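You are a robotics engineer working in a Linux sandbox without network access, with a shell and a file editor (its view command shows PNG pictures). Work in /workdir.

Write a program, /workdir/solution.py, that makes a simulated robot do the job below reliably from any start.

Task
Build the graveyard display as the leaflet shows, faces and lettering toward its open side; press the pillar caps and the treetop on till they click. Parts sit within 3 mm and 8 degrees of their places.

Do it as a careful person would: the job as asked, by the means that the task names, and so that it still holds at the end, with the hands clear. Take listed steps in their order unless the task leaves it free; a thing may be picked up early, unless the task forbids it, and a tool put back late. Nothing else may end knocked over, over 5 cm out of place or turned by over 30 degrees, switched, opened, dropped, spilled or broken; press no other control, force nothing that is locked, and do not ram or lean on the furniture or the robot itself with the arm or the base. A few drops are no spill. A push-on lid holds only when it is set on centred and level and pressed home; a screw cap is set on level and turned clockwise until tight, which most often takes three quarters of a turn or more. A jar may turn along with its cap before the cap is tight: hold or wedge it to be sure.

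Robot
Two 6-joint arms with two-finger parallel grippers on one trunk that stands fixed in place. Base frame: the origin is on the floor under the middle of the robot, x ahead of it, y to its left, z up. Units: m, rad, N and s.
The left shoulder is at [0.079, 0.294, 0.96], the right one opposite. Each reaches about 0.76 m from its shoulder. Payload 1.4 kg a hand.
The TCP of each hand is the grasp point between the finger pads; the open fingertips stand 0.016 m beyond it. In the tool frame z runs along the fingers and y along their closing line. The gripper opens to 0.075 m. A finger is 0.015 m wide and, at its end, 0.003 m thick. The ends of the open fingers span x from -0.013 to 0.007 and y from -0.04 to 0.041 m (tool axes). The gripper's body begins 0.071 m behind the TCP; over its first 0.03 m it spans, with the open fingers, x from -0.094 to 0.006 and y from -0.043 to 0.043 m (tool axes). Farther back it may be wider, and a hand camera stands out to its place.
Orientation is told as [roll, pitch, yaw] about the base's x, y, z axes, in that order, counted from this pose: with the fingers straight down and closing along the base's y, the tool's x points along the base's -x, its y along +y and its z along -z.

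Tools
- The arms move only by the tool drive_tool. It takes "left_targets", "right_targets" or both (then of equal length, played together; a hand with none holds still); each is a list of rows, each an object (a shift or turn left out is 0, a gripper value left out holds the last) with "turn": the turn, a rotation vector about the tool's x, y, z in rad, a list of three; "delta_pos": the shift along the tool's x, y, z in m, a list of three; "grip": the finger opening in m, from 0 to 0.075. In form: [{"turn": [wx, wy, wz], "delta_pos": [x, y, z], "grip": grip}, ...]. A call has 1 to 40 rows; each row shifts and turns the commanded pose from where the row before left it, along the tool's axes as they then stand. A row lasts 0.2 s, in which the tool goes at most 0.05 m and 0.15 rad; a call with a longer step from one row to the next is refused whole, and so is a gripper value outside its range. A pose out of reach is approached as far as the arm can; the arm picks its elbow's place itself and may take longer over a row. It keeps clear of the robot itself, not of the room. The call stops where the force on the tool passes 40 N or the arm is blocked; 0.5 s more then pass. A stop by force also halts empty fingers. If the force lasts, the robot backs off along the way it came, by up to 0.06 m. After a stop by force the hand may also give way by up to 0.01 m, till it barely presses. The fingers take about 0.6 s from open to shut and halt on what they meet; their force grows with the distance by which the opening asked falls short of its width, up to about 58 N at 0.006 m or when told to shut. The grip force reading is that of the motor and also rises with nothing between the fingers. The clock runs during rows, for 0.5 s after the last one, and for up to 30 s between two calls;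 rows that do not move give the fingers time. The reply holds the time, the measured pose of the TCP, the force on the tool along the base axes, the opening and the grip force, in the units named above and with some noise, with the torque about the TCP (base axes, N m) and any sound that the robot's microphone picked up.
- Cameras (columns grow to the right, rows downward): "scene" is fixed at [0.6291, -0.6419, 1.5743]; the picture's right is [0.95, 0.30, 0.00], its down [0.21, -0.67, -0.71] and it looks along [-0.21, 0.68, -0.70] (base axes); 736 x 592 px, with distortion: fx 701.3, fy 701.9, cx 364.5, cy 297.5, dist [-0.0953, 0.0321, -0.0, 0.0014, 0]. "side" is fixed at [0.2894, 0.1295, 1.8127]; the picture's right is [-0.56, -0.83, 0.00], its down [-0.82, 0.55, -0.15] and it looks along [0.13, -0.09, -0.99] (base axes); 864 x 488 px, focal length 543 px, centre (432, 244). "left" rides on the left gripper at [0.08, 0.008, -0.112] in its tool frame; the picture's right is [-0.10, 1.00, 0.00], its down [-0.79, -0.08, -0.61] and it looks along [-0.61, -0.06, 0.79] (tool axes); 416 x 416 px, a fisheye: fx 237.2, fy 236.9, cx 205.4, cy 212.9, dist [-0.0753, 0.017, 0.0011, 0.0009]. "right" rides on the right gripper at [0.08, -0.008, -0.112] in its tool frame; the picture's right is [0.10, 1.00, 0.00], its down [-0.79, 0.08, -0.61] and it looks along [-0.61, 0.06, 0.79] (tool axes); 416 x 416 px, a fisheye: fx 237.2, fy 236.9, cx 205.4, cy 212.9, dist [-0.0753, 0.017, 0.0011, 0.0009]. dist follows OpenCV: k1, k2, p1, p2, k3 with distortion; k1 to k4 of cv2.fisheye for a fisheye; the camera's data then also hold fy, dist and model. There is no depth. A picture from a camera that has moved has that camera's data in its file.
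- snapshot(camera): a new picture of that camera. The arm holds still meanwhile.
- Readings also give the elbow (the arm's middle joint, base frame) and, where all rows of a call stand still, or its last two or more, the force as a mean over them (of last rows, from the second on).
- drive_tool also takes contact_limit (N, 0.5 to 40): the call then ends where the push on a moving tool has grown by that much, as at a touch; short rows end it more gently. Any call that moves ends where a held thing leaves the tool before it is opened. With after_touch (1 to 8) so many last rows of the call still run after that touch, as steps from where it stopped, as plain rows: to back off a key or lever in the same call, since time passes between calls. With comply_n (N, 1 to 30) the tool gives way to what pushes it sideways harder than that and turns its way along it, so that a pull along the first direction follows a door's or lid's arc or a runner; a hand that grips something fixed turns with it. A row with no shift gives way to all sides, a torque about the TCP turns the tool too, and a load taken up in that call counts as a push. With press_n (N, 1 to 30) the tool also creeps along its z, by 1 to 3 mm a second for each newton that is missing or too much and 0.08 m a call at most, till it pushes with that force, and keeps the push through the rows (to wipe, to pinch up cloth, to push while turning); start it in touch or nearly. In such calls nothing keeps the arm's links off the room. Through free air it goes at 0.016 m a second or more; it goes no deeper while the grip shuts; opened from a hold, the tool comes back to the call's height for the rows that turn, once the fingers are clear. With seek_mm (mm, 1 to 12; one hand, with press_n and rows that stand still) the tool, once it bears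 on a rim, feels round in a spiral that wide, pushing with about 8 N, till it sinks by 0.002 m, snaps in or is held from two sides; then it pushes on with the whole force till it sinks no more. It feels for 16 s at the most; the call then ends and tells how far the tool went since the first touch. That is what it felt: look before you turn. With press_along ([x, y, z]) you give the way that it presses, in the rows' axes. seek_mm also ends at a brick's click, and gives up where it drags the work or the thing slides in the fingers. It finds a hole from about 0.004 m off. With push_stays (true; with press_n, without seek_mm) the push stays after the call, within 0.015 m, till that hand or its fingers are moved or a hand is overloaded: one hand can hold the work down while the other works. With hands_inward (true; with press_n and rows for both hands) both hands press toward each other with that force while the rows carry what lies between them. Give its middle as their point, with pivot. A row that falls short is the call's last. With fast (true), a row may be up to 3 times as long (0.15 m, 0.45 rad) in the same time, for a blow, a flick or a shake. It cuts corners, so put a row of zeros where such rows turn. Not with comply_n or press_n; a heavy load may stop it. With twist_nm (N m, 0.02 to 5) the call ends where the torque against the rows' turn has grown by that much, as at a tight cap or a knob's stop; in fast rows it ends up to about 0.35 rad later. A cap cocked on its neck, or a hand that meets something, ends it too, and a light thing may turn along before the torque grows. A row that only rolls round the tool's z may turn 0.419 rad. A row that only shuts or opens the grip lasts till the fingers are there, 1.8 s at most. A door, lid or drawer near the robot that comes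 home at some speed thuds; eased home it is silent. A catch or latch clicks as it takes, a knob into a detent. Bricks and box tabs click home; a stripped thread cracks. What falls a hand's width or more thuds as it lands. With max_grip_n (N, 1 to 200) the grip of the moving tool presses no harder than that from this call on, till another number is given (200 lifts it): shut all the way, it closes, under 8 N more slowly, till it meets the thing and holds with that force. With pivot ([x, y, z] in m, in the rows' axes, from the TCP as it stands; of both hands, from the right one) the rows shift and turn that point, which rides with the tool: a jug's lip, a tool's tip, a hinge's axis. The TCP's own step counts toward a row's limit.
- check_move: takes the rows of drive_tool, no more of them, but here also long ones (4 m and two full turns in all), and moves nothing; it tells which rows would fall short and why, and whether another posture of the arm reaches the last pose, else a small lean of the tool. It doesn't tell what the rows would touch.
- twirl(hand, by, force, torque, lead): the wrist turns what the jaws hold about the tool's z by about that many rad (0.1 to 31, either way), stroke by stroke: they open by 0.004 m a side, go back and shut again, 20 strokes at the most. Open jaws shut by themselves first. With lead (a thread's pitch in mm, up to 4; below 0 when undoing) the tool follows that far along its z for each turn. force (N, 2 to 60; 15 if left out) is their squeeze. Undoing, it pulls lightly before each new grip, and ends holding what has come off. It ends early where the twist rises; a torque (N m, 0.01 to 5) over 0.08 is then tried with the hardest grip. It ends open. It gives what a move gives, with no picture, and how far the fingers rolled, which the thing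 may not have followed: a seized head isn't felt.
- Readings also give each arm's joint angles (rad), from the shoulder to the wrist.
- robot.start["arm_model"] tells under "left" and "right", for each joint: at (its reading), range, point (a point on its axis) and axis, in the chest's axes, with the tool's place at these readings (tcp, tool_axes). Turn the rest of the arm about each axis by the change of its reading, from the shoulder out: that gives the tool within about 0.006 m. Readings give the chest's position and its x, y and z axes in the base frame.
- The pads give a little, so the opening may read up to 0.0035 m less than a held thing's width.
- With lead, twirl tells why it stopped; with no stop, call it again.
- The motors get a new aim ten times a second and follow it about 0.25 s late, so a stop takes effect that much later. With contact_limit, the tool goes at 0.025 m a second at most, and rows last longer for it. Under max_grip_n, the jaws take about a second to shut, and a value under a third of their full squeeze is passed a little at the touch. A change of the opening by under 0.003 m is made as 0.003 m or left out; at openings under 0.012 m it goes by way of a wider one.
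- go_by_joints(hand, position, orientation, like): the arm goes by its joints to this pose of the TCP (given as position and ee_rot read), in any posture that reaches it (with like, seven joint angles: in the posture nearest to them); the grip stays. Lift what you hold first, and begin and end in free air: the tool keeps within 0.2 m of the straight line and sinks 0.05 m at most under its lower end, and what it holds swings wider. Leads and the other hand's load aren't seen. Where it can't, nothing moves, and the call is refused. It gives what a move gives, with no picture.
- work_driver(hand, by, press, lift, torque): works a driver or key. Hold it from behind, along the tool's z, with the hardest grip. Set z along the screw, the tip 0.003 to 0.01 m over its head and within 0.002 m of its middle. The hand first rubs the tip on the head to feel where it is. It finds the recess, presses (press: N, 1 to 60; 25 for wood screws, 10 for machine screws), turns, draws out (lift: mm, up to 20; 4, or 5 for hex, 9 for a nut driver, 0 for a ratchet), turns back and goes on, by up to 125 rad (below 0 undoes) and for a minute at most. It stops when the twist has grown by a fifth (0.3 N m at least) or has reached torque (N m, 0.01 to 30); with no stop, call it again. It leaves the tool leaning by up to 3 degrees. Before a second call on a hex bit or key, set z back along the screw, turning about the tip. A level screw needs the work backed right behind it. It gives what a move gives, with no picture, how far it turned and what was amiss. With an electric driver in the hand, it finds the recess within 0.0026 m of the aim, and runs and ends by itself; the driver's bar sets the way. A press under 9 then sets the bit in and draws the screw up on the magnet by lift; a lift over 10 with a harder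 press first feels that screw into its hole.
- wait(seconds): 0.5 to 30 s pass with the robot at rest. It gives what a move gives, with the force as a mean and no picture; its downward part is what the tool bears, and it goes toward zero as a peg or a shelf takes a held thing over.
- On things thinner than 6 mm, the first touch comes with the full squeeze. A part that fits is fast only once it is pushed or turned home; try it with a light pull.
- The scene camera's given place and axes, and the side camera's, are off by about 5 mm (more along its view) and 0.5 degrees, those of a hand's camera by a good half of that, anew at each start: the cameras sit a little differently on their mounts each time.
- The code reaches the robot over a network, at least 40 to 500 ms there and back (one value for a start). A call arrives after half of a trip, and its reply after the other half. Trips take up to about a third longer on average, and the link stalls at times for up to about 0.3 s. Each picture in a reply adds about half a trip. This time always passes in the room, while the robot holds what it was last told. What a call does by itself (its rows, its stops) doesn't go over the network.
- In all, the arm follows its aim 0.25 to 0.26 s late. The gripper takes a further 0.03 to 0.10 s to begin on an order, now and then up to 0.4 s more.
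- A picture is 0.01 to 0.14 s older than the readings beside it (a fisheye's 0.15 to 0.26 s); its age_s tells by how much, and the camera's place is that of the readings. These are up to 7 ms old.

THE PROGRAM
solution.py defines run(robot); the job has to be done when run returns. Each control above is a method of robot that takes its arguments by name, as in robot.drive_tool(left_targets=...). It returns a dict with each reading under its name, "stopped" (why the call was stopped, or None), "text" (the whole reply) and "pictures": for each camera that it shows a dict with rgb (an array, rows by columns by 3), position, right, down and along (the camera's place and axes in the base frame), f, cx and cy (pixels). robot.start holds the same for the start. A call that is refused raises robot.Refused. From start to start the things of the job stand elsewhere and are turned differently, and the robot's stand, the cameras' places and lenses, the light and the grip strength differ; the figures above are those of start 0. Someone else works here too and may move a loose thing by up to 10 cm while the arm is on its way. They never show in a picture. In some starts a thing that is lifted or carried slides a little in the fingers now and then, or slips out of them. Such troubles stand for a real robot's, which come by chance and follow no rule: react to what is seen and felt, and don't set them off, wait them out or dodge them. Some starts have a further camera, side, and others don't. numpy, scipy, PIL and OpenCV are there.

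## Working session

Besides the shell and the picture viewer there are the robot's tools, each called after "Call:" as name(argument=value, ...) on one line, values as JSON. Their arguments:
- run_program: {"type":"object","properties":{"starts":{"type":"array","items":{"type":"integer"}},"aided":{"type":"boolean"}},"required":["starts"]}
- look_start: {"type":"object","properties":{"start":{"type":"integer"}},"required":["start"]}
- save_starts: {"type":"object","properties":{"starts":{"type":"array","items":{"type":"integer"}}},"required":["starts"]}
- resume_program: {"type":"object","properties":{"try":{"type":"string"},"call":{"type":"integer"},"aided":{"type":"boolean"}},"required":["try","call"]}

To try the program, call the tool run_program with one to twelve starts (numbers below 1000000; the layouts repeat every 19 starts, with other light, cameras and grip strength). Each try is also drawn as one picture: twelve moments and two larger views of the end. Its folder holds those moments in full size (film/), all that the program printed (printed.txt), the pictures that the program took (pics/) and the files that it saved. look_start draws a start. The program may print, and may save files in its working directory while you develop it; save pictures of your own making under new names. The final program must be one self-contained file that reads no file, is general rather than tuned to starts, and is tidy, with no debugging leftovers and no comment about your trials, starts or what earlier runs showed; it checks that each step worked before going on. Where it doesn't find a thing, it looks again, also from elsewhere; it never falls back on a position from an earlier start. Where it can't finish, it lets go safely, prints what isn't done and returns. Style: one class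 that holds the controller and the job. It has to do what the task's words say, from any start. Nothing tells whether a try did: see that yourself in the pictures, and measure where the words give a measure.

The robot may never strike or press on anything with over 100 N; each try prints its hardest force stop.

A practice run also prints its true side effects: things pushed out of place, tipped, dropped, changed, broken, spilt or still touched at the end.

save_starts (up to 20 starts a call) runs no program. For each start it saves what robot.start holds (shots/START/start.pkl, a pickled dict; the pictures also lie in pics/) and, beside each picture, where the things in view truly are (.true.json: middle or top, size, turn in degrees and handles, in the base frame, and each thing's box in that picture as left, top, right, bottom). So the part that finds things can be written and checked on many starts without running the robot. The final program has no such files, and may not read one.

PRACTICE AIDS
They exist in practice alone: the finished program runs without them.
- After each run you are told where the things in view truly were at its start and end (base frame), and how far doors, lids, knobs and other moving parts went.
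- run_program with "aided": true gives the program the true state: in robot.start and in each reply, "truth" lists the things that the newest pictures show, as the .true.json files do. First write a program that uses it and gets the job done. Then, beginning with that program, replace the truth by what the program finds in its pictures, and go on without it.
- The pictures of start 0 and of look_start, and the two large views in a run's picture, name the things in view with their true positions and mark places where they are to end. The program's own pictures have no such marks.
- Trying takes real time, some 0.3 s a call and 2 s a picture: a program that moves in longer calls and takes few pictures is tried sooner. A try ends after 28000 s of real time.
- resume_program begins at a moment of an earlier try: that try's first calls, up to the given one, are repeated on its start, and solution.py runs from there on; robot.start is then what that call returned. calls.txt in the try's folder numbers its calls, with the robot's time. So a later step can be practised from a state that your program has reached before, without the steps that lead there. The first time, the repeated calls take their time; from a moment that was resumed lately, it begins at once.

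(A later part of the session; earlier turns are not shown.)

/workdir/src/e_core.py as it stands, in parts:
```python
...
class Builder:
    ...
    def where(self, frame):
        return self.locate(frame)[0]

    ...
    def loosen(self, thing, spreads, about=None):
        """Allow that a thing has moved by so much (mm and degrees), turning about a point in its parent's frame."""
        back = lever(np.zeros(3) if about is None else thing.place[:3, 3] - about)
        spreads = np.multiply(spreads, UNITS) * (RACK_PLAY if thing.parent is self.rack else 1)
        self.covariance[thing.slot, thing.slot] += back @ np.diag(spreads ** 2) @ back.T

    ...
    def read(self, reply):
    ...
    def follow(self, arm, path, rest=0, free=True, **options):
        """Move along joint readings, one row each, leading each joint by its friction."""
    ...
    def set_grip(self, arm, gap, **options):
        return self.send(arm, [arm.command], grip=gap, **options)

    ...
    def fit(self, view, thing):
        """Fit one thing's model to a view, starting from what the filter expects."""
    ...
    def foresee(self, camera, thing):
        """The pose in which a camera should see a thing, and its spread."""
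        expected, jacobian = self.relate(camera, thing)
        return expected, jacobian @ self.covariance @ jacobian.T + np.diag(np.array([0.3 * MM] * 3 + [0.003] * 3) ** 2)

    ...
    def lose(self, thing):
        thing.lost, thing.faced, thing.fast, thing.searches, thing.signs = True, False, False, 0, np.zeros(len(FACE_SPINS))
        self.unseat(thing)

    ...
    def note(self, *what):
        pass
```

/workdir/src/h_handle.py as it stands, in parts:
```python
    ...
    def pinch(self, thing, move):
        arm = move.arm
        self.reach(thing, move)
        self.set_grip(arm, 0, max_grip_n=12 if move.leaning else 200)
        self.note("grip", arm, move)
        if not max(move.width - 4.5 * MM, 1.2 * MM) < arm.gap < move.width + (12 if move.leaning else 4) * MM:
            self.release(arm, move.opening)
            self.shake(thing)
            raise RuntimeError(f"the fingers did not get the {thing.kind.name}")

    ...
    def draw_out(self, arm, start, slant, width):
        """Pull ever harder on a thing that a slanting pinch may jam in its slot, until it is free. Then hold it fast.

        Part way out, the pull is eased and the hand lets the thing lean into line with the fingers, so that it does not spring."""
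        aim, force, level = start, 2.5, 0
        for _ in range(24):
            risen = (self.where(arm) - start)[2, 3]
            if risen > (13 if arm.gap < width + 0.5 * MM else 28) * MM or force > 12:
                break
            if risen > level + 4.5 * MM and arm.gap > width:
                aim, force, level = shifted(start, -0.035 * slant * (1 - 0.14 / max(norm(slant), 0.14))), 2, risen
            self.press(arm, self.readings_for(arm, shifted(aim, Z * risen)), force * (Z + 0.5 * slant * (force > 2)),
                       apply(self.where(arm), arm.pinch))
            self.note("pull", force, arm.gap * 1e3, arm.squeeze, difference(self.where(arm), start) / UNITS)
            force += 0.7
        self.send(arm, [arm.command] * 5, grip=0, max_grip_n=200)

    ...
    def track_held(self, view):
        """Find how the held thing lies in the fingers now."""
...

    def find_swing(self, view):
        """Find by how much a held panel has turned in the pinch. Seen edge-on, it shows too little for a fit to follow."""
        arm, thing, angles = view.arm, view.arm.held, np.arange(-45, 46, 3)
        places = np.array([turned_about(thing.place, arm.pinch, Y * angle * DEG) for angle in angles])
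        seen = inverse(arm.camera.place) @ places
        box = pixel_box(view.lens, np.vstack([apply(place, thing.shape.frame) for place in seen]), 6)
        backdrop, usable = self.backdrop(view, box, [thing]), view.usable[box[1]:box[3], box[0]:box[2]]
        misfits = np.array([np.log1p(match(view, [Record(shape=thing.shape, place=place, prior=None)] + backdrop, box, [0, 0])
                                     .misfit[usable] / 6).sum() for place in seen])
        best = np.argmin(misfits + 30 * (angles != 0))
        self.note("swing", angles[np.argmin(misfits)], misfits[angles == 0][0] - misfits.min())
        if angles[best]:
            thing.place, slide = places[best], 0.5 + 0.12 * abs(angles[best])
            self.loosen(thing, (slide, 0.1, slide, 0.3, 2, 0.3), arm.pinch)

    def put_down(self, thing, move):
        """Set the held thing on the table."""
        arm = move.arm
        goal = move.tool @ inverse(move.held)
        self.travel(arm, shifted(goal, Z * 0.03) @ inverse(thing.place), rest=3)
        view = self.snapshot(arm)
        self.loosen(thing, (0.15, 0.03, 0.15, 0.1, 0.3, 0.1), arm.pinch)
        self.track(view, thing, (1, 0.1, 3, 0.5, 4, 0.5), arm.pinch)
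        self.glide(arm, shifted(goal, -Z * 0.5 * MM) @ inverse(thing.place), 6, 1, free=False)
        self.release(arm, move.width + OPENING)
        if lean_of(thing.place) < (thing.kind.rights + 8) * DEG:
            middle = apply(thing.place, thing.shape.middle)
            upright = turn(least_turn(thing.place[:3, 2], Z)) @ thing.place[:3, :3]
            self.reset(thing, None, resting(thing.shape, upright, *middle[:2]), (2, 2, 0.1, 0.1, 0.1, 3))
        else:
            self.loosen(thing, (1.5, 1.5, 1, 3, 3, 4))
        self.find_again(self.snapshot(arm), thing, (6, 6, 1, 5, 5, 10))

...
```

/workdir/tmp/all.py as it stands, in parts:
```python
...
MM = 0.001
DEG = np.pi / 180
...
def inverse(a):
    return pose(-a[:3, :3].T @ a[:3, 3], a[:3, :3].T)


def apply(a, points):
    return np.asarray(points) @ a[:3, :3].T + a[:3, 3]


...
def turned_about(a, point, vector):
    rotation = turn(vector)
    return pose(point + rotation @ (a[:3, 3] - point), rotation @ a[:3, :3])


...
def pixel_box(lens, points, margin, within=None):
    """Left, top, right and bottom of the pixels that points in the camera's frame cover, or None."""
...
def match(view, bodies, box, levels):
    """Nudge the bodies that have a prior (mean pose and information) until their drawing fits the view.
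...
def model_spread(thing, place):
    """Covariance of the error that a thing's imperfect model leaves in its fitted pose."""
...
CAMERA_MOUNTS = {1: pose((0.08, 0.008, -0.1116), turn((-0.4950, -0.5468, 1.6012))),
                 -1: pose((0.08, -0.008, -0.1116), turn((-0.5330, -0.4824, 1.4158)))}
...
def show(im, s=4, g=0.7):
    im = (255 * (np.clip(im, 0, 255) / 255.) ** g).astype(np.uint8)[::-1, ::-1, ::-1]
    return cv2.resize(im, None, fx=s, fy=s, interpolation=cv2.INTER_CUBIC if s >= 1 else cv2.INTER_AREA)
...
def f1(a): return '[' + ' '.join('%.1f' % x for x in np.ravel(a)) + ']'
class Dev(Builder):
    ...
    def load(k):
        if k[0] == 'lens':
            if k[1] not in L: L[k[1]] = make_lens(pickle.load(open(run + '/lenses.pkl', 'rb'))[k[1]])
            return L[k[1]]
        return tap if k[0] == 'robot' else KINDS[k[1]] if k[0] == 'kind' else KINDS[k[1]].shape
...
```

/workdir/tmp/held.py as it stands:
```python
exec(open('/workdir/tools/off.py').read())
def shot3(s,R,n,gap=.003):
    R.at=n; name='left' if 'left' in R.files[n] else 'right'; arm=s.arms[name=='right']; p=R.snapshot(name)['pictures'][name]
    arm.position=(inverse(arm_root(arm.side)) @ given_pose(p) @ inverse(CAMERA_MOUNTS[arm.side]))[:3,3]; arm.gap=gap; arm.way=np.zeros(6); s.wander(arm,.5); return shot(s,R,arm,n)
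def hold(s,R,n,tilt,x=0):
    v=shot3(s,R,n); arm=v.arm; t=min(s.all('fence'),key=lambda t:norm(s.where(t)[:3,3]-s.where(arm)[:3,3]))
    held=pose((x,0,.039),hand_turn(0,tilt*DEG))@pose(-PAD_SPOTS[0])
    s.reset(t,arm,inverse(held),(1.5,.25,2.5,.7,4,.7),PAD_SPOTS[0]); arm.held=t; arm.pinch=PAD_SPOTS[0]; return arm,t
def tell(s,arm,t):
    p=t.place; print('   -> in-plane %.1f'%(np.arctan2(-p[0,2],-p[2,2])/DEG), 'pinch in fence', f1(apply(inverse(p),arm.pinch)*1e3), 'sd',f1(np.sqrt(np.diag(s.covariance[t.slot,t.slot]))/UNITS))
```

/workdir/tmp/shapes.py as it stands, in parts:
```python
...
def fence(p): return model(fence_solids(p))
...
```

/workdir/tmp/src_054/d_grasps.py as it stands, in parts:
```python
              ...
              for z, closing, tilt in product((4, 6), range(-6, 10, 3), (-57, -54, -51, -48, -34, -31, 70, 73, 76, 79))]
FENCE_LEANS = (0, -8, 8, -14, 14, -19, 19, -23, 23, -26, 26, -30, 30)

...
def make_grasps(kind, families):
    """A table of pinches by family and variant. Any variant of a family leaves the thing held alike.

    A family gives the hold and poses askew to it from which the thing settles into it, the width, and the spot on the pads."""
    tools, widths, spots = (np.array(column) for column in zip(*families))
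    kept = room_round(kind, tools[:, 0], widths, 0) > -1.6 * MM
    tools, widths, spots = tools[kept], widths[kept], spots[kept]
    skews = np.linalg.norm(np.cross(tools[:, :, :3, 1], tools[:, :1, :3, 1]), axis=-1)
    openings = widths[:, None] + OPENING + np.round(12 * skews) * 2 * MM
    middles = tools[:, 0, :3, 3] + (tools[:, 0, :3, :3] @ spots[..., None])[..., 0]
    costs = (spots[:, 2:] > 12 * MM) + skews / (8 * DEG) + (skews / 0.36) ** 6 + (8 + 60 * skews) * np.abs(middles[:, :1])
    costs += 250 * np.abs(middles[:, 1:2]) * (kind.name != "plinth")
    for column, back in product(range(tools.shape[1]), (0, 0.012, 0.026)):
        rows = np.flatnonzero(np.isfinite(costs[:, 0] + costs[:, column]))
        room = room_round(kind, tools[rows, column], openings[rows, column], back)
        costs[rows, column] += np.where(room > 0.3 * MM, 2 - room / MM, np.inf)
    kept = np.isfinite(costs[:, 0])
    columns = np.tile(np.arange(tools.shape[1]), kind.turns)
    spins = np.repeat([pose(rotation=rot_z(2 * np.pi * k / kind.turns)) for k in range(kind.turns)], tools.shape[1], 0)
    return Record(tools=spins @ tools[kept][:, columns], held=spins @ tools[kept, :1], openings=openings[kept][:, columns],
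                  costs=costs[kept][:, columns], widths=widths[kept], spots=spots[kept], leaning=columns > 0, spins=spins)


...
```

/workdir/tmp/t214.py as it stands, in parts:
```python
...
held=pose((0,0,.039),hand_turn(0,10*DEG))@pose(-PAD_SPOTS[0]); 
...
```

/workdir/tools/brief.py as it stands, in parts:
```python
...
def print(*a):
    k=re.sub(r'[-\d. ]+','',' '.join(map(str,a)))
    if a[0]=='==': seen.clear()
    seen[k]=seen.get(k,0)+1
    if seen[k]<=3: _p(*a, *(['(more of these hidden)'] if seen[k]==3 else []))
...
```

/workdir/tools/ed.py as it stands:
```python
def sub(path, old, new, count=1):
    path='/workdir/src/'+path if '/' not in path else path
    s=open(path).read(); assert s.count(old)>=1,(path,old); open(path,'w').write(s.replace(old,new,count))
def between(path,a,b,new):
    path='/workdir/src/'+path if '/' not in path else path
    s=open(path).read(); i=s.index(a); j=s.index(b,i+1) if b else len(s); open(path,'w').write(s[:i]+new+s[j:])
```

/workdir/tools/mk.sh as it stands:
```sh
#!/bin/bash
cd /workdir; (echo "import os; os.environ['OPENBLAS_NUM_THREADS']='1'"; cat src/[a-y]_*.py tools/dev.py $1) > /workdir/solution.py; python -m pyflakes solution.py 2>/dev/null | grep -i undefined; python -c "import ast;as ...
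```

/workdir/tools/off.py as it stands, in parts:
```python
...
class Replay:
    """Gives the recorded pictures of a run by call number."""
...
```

```bash
cd /workdir && PYTHONPATH=tools python - <<'E'
from ed import *
between('src/h_handle.py','    def find_swing','    def put_down(self','''    def find_swing(self, view):
        """Find by how much a held panel has turned in the pinch. Seen edge-on, it shows too little for one fit to follow."""
        arm, thing, angles, known = view.arm, view.arm.held, np.arange(-40, 41, 4), self.covariance.copy()
        self.loosen(thing, (1.5, 0.1, 1.5, 0.3, 3, 0.3), arm.pinch)
        firmness, self.covariance = np.linalg.inv(self.foresee(arm.camera, thing)[1]), known
        starts = [inverse(arm.camera.place) @ turned_about(thing.place, arm.pinch, Y * angle * DEG) for angle in angles]
        bodies = [Record(shape=thing.shape, place=start, prior=(start, firmness), roughness=lambda place: model_spread(thing, place))
                  for start in starts]
        box = pixel_box(view.lens, np.vstack([apply(start, thing.shape.frame) for start in starts]), 6)
        backdrop, usable = self.backdrop(view, box, [thing]), view.usable[box[1]:box[3], box[0]:box[2]]
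        misfits = np.array([np.log1p(match(view, [body] + backdrop, box, [1, 1, 0.5, 0, 0]).misfit[usable] / 6).sum() for body in bodies])
        best = np.argmin(misfits + np.where(angles, 30 + np.abs(angles), 0))
        self.note("swing", angles[np.argmin(misfits)], angles[best], float(misfits[angles == 0][0] - misfits.min()))
        if angles[best]:
            thing.place, slide = arm.camera.place @ bodies[best].place, 0.5 + 0.06 * abs(angles[best])
            self.loosen(thing, (slide, 0.1, slide, 0.3, 2, 0.3), arm.pinch)

''')
E
cat > tmp/t219.py <<'E'
exec(open('/workdir/tmp/held.py').read())
import re
ims=[]
for run in sys.argv[1:]:
    s=load(run); R=Replay(run); s.pics=False; s.say=lambda *a:None; L=open(f'/workdir/runs/{run}/printed.txt').read().split('\n'); seqs=[]
    for l in L:
        m=re.match(r'(\d+) TRIAL .* (\d+) tilt (\d+)',l)
        if m: seqs.append([int(m[3]),[]])
        m=re.match(r'(\d+)\s+fence.* held',l)
        if m and seqs and int(m[1]) in R.files and int(m[1]) not in seqs[-1][1]: seqs[-1][1].append(int(m[1]))
    for tilt,ns in seqs:
        if not ns: continue
        arm,t=hold(s,R,ns[0],tilt); out=[]
        for n in ns[:4]:
            v=shot3(s,R,n)
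            try: s.track_held(v)
            except RuntimeError as e: out.append('FAIL'); continue
            p=t.place; out.append('%d: %5.1f %s'%(n,np.arctan2(-p[0,2],-p[2,2])/DEG,f1(apply(inverse(p),arm.pinch)[::2]*1e3)))
            if n==ns[min(2,len(ns)-1)]:
                f=s.fit(v,t); b=f.copy.box; k=2.2; ims.append(np.hstack([show(v.image[b[1]:b[3],b[0]:b[2]],k,.55),show(f.copy.painting,k,.55)])[-330:])
        print(tilt,' | '.join(out)); arm.held=None; s.lose(t); t.parent=None
H=max(i.shape[0] for i in ims); ims=[np.pad(i,((0,H-i.shape[0]),(0,4),(0,0))) for i in ims]; rows=[np.hstack(ims[k:k+8]) for k in range(0,len(ims),8)]; W=max(r.shape[1] for r in rows)
cv2.imwrite('/workdir/tmp/a.png',np.vstack([np.pad(r,((0,4),(0,W-r.shape[1]),(0,0))) for r in rows]))
E
python tmp/t214.py 2>&1 | grep -E "swing|->"; python tmp/t219.py 057_start1 057_start3 057_start21
```

```text
379   swing 4 0 16.32
   -> in-plane 6.3 pinch in fence [-0.2 0.1 40.2] lean 8.4 [588.1 311.7 812.5]
381   swing 4 4 37.36
   -> in-plane 9.6 pinch in fence [-0.8 -0.1 40.3] lean 3.7 [437.4 195.2 848.6]
384   swing 0 0 0.00
   -> in-plane 9.6 pinch in fence [-0.9 -0.1 40.4] lean 1.1 [436.2 193.7 832.6]
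393   swing 24 24 265.70
   -> in-plane 35.0 pinch in fence [4.1 -0.1 38.1] lean 24.2 [431.5 191.5 799.1]
401   swing 8 8 127.60
   -> in-plane 40.1 pinch in fence [1.5 -0.1 39.3] lean 28.4 [428.6 193.8 801.0]
409   swing 4 0 33.06
   -> in-plane 40.4 pinch in fence [1.7 -0.0 39.1] lean 28.1 [428.1 193.6 801.1]
417   swing 0 0 0.00
   -> in-plane 41.1 pinch in fence [1.8 -0.1 38.8] lean 27.1 [429.7 192.8 801.1]
425   swing 4 0 16.25
   -> in-plane 41.8 pinch in fence [1.8 -0.1 38.6] lean 27.2 [430.6 194.1 800.9]
430   swing 0 0 0.00
   -> in-plane 41.4 pinch in fence [1.5 -0.0 39.1] lean 26.2 [430.4 194.8 835.5]
437   swing 4 4 39.57
   -> in-plane 45.0 pinch in fence [2.1 -0.2 38.8] lean 28.1 [427.5 192.1 801.4]
/workdir/runs/057_start1/state_0036.pkl
10 58:   6.8 [0.6 40.6] | 60:   7.9 [0.9 40.5] | 63:   7.7 [0.9 40.6] | 86:   7.6 [0.9 40.7]
10 153:   8.0 [1.3 40.5] | 155:   7.8 [1.4 40.5] | 158:   7.6 [1.6 40.2] | 163:   7.1 [1.7 40.2]
10 184:   7.4 [0.3 40.3] | 186:   7.3 [0.4 40.4] | 189:   7.3 [0.4 41.0] | 194:   7.1 [0.5 41.1]
10 216:   8.4 [0.6 40.0] | 218:   8.6 [0.6 40.2] | 221:   8.4 [0.7 40.4] | 226:   8.3 [1.0 40.0]
10 253:   8.2 [1.1 40.2] | 255:   8.3 [1.2 40.3] | 258:   8.2 [1.2 40.6] | 263:   8.1 [1.6 40.1]
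10 282:   2.2 [0.8 39.7] | 284:   2.8 [0.6 41.4] | 287:   3.3 [1.0 41.7] | 310:  14.4 [1.8 40.5]
10 367:   8.3 [1.2 40.2] | 369:   9.0 [1.4 40.3] | 372:   9.0 [1.6 40.5] | 377:   8.3 [2.1 39.7]
0 397:  -0.1 [0.3 39.4] | 399:   0.6 [0.7 39.1] | 402:   0.1 [1.0 39.3] | 407:   0.1 [1.4 39.0]
/workdir/runs/057_start3/state_0036.pkl
10 58:   6.0 [-0.3 40.2] | 60:   6.8 [0.1 40.9] | 63:   6.3 [0.0 43.4] | 68:   4.8 [0.1 43.4]
10 94:   8.0 [-0.5 39.5] | 96:   7.7 [-0.4 39.9] | 99:   8.0 [-0.1 39.8] | 104:   8.0 [-0.1 39.8]
0 125:  -5.7 [0.8 41.8] | 127:  -5.3 [0.7 42.1] | 130:  -3.4 [0.1 43.2] | 153:  -4.8 [0.4 44.6]
10 215:   8.1 [-0.9 39.3] | 217:   8.3 [-1.0 39.3] | 220:   8.8 [-0.9 39.2] | 225:   8.5 [-0.9 39.2]
10 252:   7.6 [-0.7 39.6] | 254:   8.2 [-0.6 39.5] | 257:   8.4 [-0.5 39.5] | 262:   8.6 [-0.5 39.5]
10 282:   7.2 [0.5 40.3] | 284:   7.4 [0.7 40.4] | 287:   7.9 [0.9 40.3] | 292:   7.6 [1.1 40.2]
10 317:   4.7 [1.3 35.8] | 319:   0.4 [0.5 38.8] | 322: -14.4 [0.5 43.4] | 335: -38.6 [-5.9 39.2]
/workdir/runs/057_start21/state_0036.pkl
10 56:   7.8 [0.4 41.2] | 58:   7.9 [0.5 41.1] | 61:   7.8 [0.4 41.1] | 66:   8.1 [0.8 40.8]
0 91:  -2.9 [4.1 41.5] | 93:  -4.7 [3.4 41.6] | 96:  -3.9 [1.3 42.2] | 102:  -5.7 [2.5 21.8]
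10 144:   5.1 [1.6 42.3] | 146:   3.0 [1.0 44.9] | 149:   9.4 [0.7 45.7] | 161:   9.6 [1.0 44.5]
```

View /workdir/tmp/a.png

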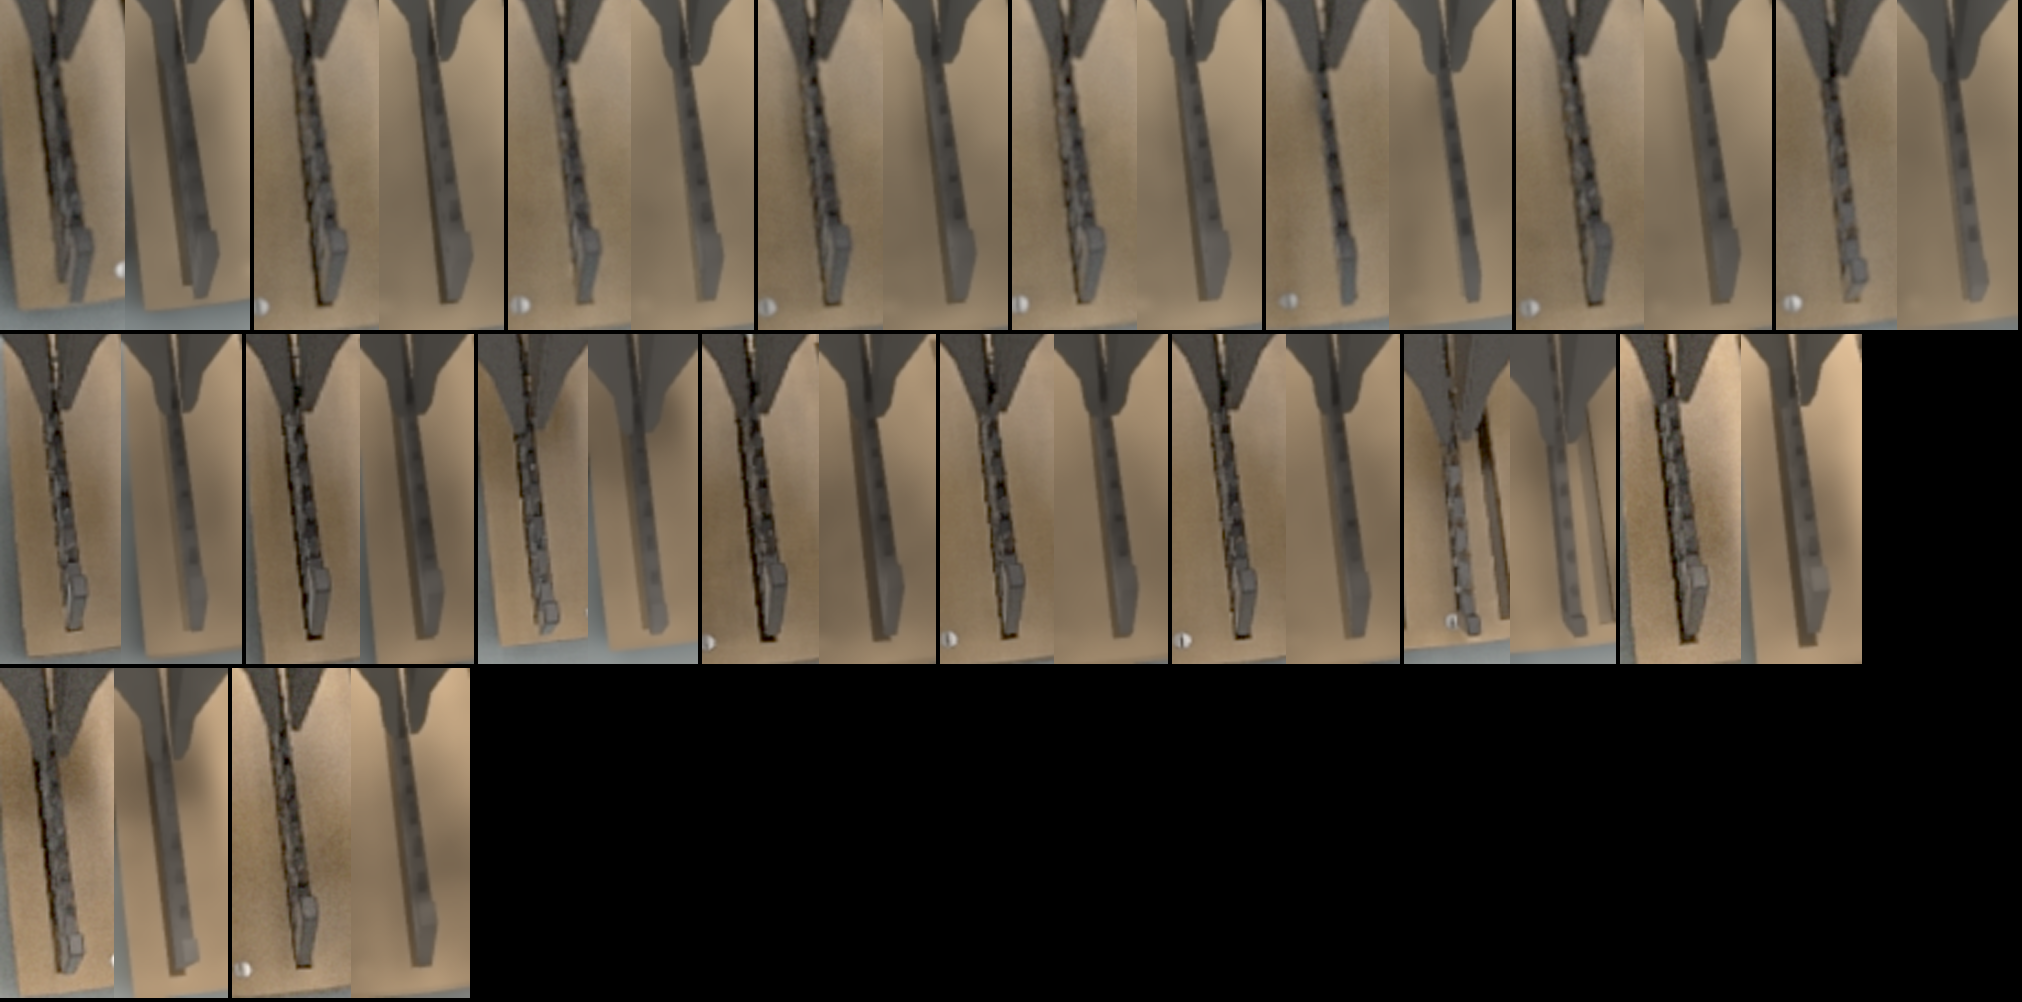

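```bash
cd /workdir
PYTHONPATH=tools python - <<'E'
from ed import *
sub('src/h_handle.py','''        self.set_grip(arm, 0, max_grip_n=12 if move.leaning else 200)
''','''        if move.leaning and thing.kind.name == "fence":
            self.set_grip(arm, FENCE_SQUEEZE, max_grip_n=200)
        else:
            self.set_grip(arm, 0, max_grip_n=12 if move.leaning else 200)
''')
sub('src/h_handle.py','''        for _ in range(24):
            risen = (self.where(arm) - start)[2, 3]
            if risen > (13 if arm.gap < width + 0.5 * MM else 28) * MM or force > 12:''','''        for _ in range(32):
            risen = (self.where(arm) - start)[2, 3]
            if risen > (13 if arm.gap < width + 0.5 * MM else 28) * MM or force > 12:''')
sub('src/d_grasps.py','''FENCE_LEANS =''','''FENCE_SQUEEZE = 3.05 * MM
FENCE_LEANS =''')
sub('src/d_grasps.py','''    for column, back in product(range(tools.shape[1])''','''    costs += 1.2 * (np.abs(tools[:, :1, 0] @ CAMERA_MOUNTS[1][:, 3]) < 0.095) * (kind.name == "fence")
    for column, back in product(range(tools.shape[1])''')
E
sed -n '/def draw_out/,/def release/p' src/h_handle.py; cat tools/dry.py | head -60; cat tmp/main.py
```

```text
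    def draw_out(self, arm, start, slant, width):
        """Pull ever harder on a thing that a slanting pinch may jam in its slot, until it is free. Then hold it fast.

        Part way out, the pull is eased and the hand lets the thing lean into line with the fingers, so that it does not spring."""
        aim, force, level = start, 2.5, 0
        for _ in range(32):
            risen = (self.where(arm) - start)[2, 3]
            if risen > (13 if arm.gap < width + 0.5 * MM else 28) * MM or force > 12:
                break
            if risen > level + 4.5 * MM and arm.gap > width:
                aim, force, level = shifted(start, -0.035 * slant * (1 - 0.14 / max(norm(slant), 0.14))), 2, risen
            self.press(arm, self.readings_for(arm, shifted(aim, Z * risen)), force * (Z + 0.5 * slant * (force > 2)),
                       apply(self.where(arm), arm.pinch))
            self.note("pull", force, arm.gap * 1e3, arm.squeeze, difference(self.where(arm), start) / UNITS)
            force += 0.7
        self.send(arm, [arm.command] * 5, grip=0, max_grip_n=200)

    def release(self, arm, gap):
exec(open('/workdir/tools/off.py').read())
os.chdir('/workdir/tmp/out')
class Dry(Dev):
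    quiet=True
    def follow(s,arm,path,rest=0,free=True,**o):
        arm.angles=arm.command=path[-1]; s.robot.n+=1
        if o.get('grip') is not None: arm.gap=o['grip']
        return {'stopped':None}
    def send(s,arm,commands,grip=None,**o):
        if grip is not None: arm.gap=grip or s.width
    width=0
    def pinch(s,thing,move):
        s.width=move.width
        try: Builder.pinch(s,thing,move)
        finally: s.width=0
    def draw_out(s,*a): pass
    def snapshot(s,arm): return None
    def track(s,*a): return True
    def track_held(s,*a): pass
    def screened(s,*a): return False
    def watch_plinth(s,v): return True
    def notice_gaps(s,v): pass
    def inspect(s,t):
        if t.signs[36]>t.signs[0]+.3 and t.kind.name=='headstone': t.place=t.place@FACE_SPINS[36]
        t.faced=True
    def audit(s): pass
    def search(s,t): t.searches+=1
    def keep(s,tag): pass
    def click(s,*a): return True
    def insert(s,thing,seat,move):
        arm=move.arm; goal=s.seat_pose(seat)@pose(rotation=s.seat_pose(seat)[:3,:3].T@(move.tool@inverse(move.held))[:3,:3])@inverse(thing.place)
        s.travel(arm,shifted(goal,Z*(seat.depth+HOVER))); s.check_room(arm,goal,move.width,[thing]); s.glide(arm,goal); thing.fast=seat.kind.name=='cap'
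    def note(s,what,*a):
        if what=='trouble':
            s.log.append((str(a[0]) if type(a[0]) is RuntimeError else __import__('traceback').format_exc(-3))+':'+(s.busy.kind.name if s.busy else ''))
            if len(s.log)>s.stop: raise KeyboardInterrupt
        if what=='plan': s.costs.append((a[1],a[2].cost))
        if what in('plan','trouble','drag','handle','fork') and not s.quiet: Dev.note(s,what,*a)
def dry(run,n=None,quiet=True,stop=8,go=True):
    fs=sorted(glob.glob(f'/workdir/runs/{run}/state_*.pkl')); f=[x for x in fs if int(x[-8:-4])>=25][0] if n is None else [x for x in fs if int(x[-8:-4])<=n][-1]
    s=restored(Dry,NoRobot(),f); s.quiet,s.log,s.costs,s.stop,s.surveyed=quiet,[],[],stop,True
    for a in s.arms:
        if 'fixed' in run: a.angles=a.command=s.readings_for(a,pose((0.28,0.45*a.side,0.98),hand_turn(0,15*DEG))); a.parked=True
    for t in s.things: t.failures=0 if n is None else t.failures; t.setbacks=0
    if not go: return s
    t0=time.process_time()
    try: s.build()
    except KeyboardInterrupt: print('gave up at',next(x.name for x in SEATS if not s.done(x)))
    print(run,'moves',len(s.costs),'drags',s.drags,'cpu %.0f'%(time.process_time()-t0),dict(Counter(s.log)),[(n,round(float(c))) for n,c in s.costs if c>4],flush=True)
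    return s
RUNS={k:f'fixed{k}' for k in range(19)}
def why(s,t,st=None,top=6):
    g=grasp_table(t.kind); st=st or s.source_station(t,g); obs=s.obstacles([t]); names=['beam','furn']+[x.kind.name for x in s.things if x is not t and not x.lost]
    print(t.kind.name,f1(st.place[:3,3]*1e3),'up',f1(st.place[2,:3]),'yaw %.0f'%(yaw_of(st.place)/DEG),'hopeful',np.isfinite(st.costs).sum((1,2)))
    for i,arm in enumerate(s.arms):
        I=np.argwhere(np.isfinite(st.costs[i])); I=I[s.chance.permutation(len(I))[:400]]; rows=[]
        for f,v in I:
            T=st.place@g.tools[f,v]; P,strain=s.strain(arm,approaches(T[None],st.rise)[:,0]); rows.append((s.room_for(arm,P,g.openings[f,v],obs).min()-9*np.isinf(strain.max()),f,v,T,P,strain))
        rows.sort(key=lambda r:-r[0]); seen=set()
        for r,f,v,T,P,strain in rows:
def run(robot):
    import traceback
    s=begin(robot); s.pics=False
    try: s.build()
    except BaseException: print(traceback.format_exc(-3))
    s.say('END t',s.robot.t,'cpu %.0f'%time.process_time(),'real %.0f'%(time.time()-T0),'mem',resource.getrusage(0).ru_maxrss//1000)
    print('\n'*3000)
```

```bash
cd /workdir && (python tools/dry.py 0 9 10 13 7 > tmp/d1.txt 2>&1 & python tools/dry.py 14 15 1 4 2 > tmp/d2.txt 2>&1; wait); cat tmp/d1.txt tmp/d2.txt | cut -c1-260; tools/mk.sh tmp/main.py
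```

```text
The graveyard display is built.
fixed0 moves 22 drags 1 cpu 25 {} [('doll', 5), ('treetop', 10)]
Setback: no way to move the pillar.
The graveyard display is built.
fixed9 moves 28 drags 1 cpu 34 {'no way to move the pillar:pillar': 1} [('headstone', 5), ('front right pillar', 16), ('right fence', 8), ('back right cap', 10), ('back right cap', 5), ('treetop', 10)]
The graveyard display is built.
fixed10 moves 25 drags 1 cpu 26 {} [('doll', 4), ('back fence', 5), ('right fence', 8), ('treetop', 9), ('treetop', 6)]
The graveyard display is built.
fixed13 moves 23 drags 0 cpu 49 {} [('mound', 6), ('front right cap', 5), ('treetop', 15), ('treetop', 9)]
The graveyard display is built.
fixed7 moves 28 drags 1 cpu 53 {} [('cross', 10), ('trunk', 13), ('left fence', 6), ('right fence', 6), ('back right cap', 5), ('treetop', 16), ('treetop', 9), ('treetop', 5)]
The graveyard display is built.
fixed14 moves 24 drags 1 cpu 28 {} [('yellow pumpkin', 4), ('mound', 6), ('right fence', 8), ('back right cap', 5), ('front right cap', 7), ('treetop', 10)]
The graveyard display is built.
fixed15 moves 23 drags 1 cpu 15 {} [('yellow pumpkin', 8), ('right fence', 6), ('front left cap', 9), ('front right cap', 5), ('treetop', 5)]
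The graveyard display is built.
fixed1 moves 20 drags 0 cpu 27 {} [('yellow pumpkin', 5), ('mound', 4), ('treetop', 10)]
The graveyard display is built.
fixed4 moves 21 drags 1 cpu 19 {} [('mound', 5), ('treetop', 11), ('treetop', 5)]
The graveyard display is built.
fixed2 moves 25 drags 0 cpu 40 {} [('headstone', 15), ('headstone', 7), ('back right cap', 13), ('front right cap', 11), ('front right cap', 6), ('treetop', 9), ('treetop', 5)]
```

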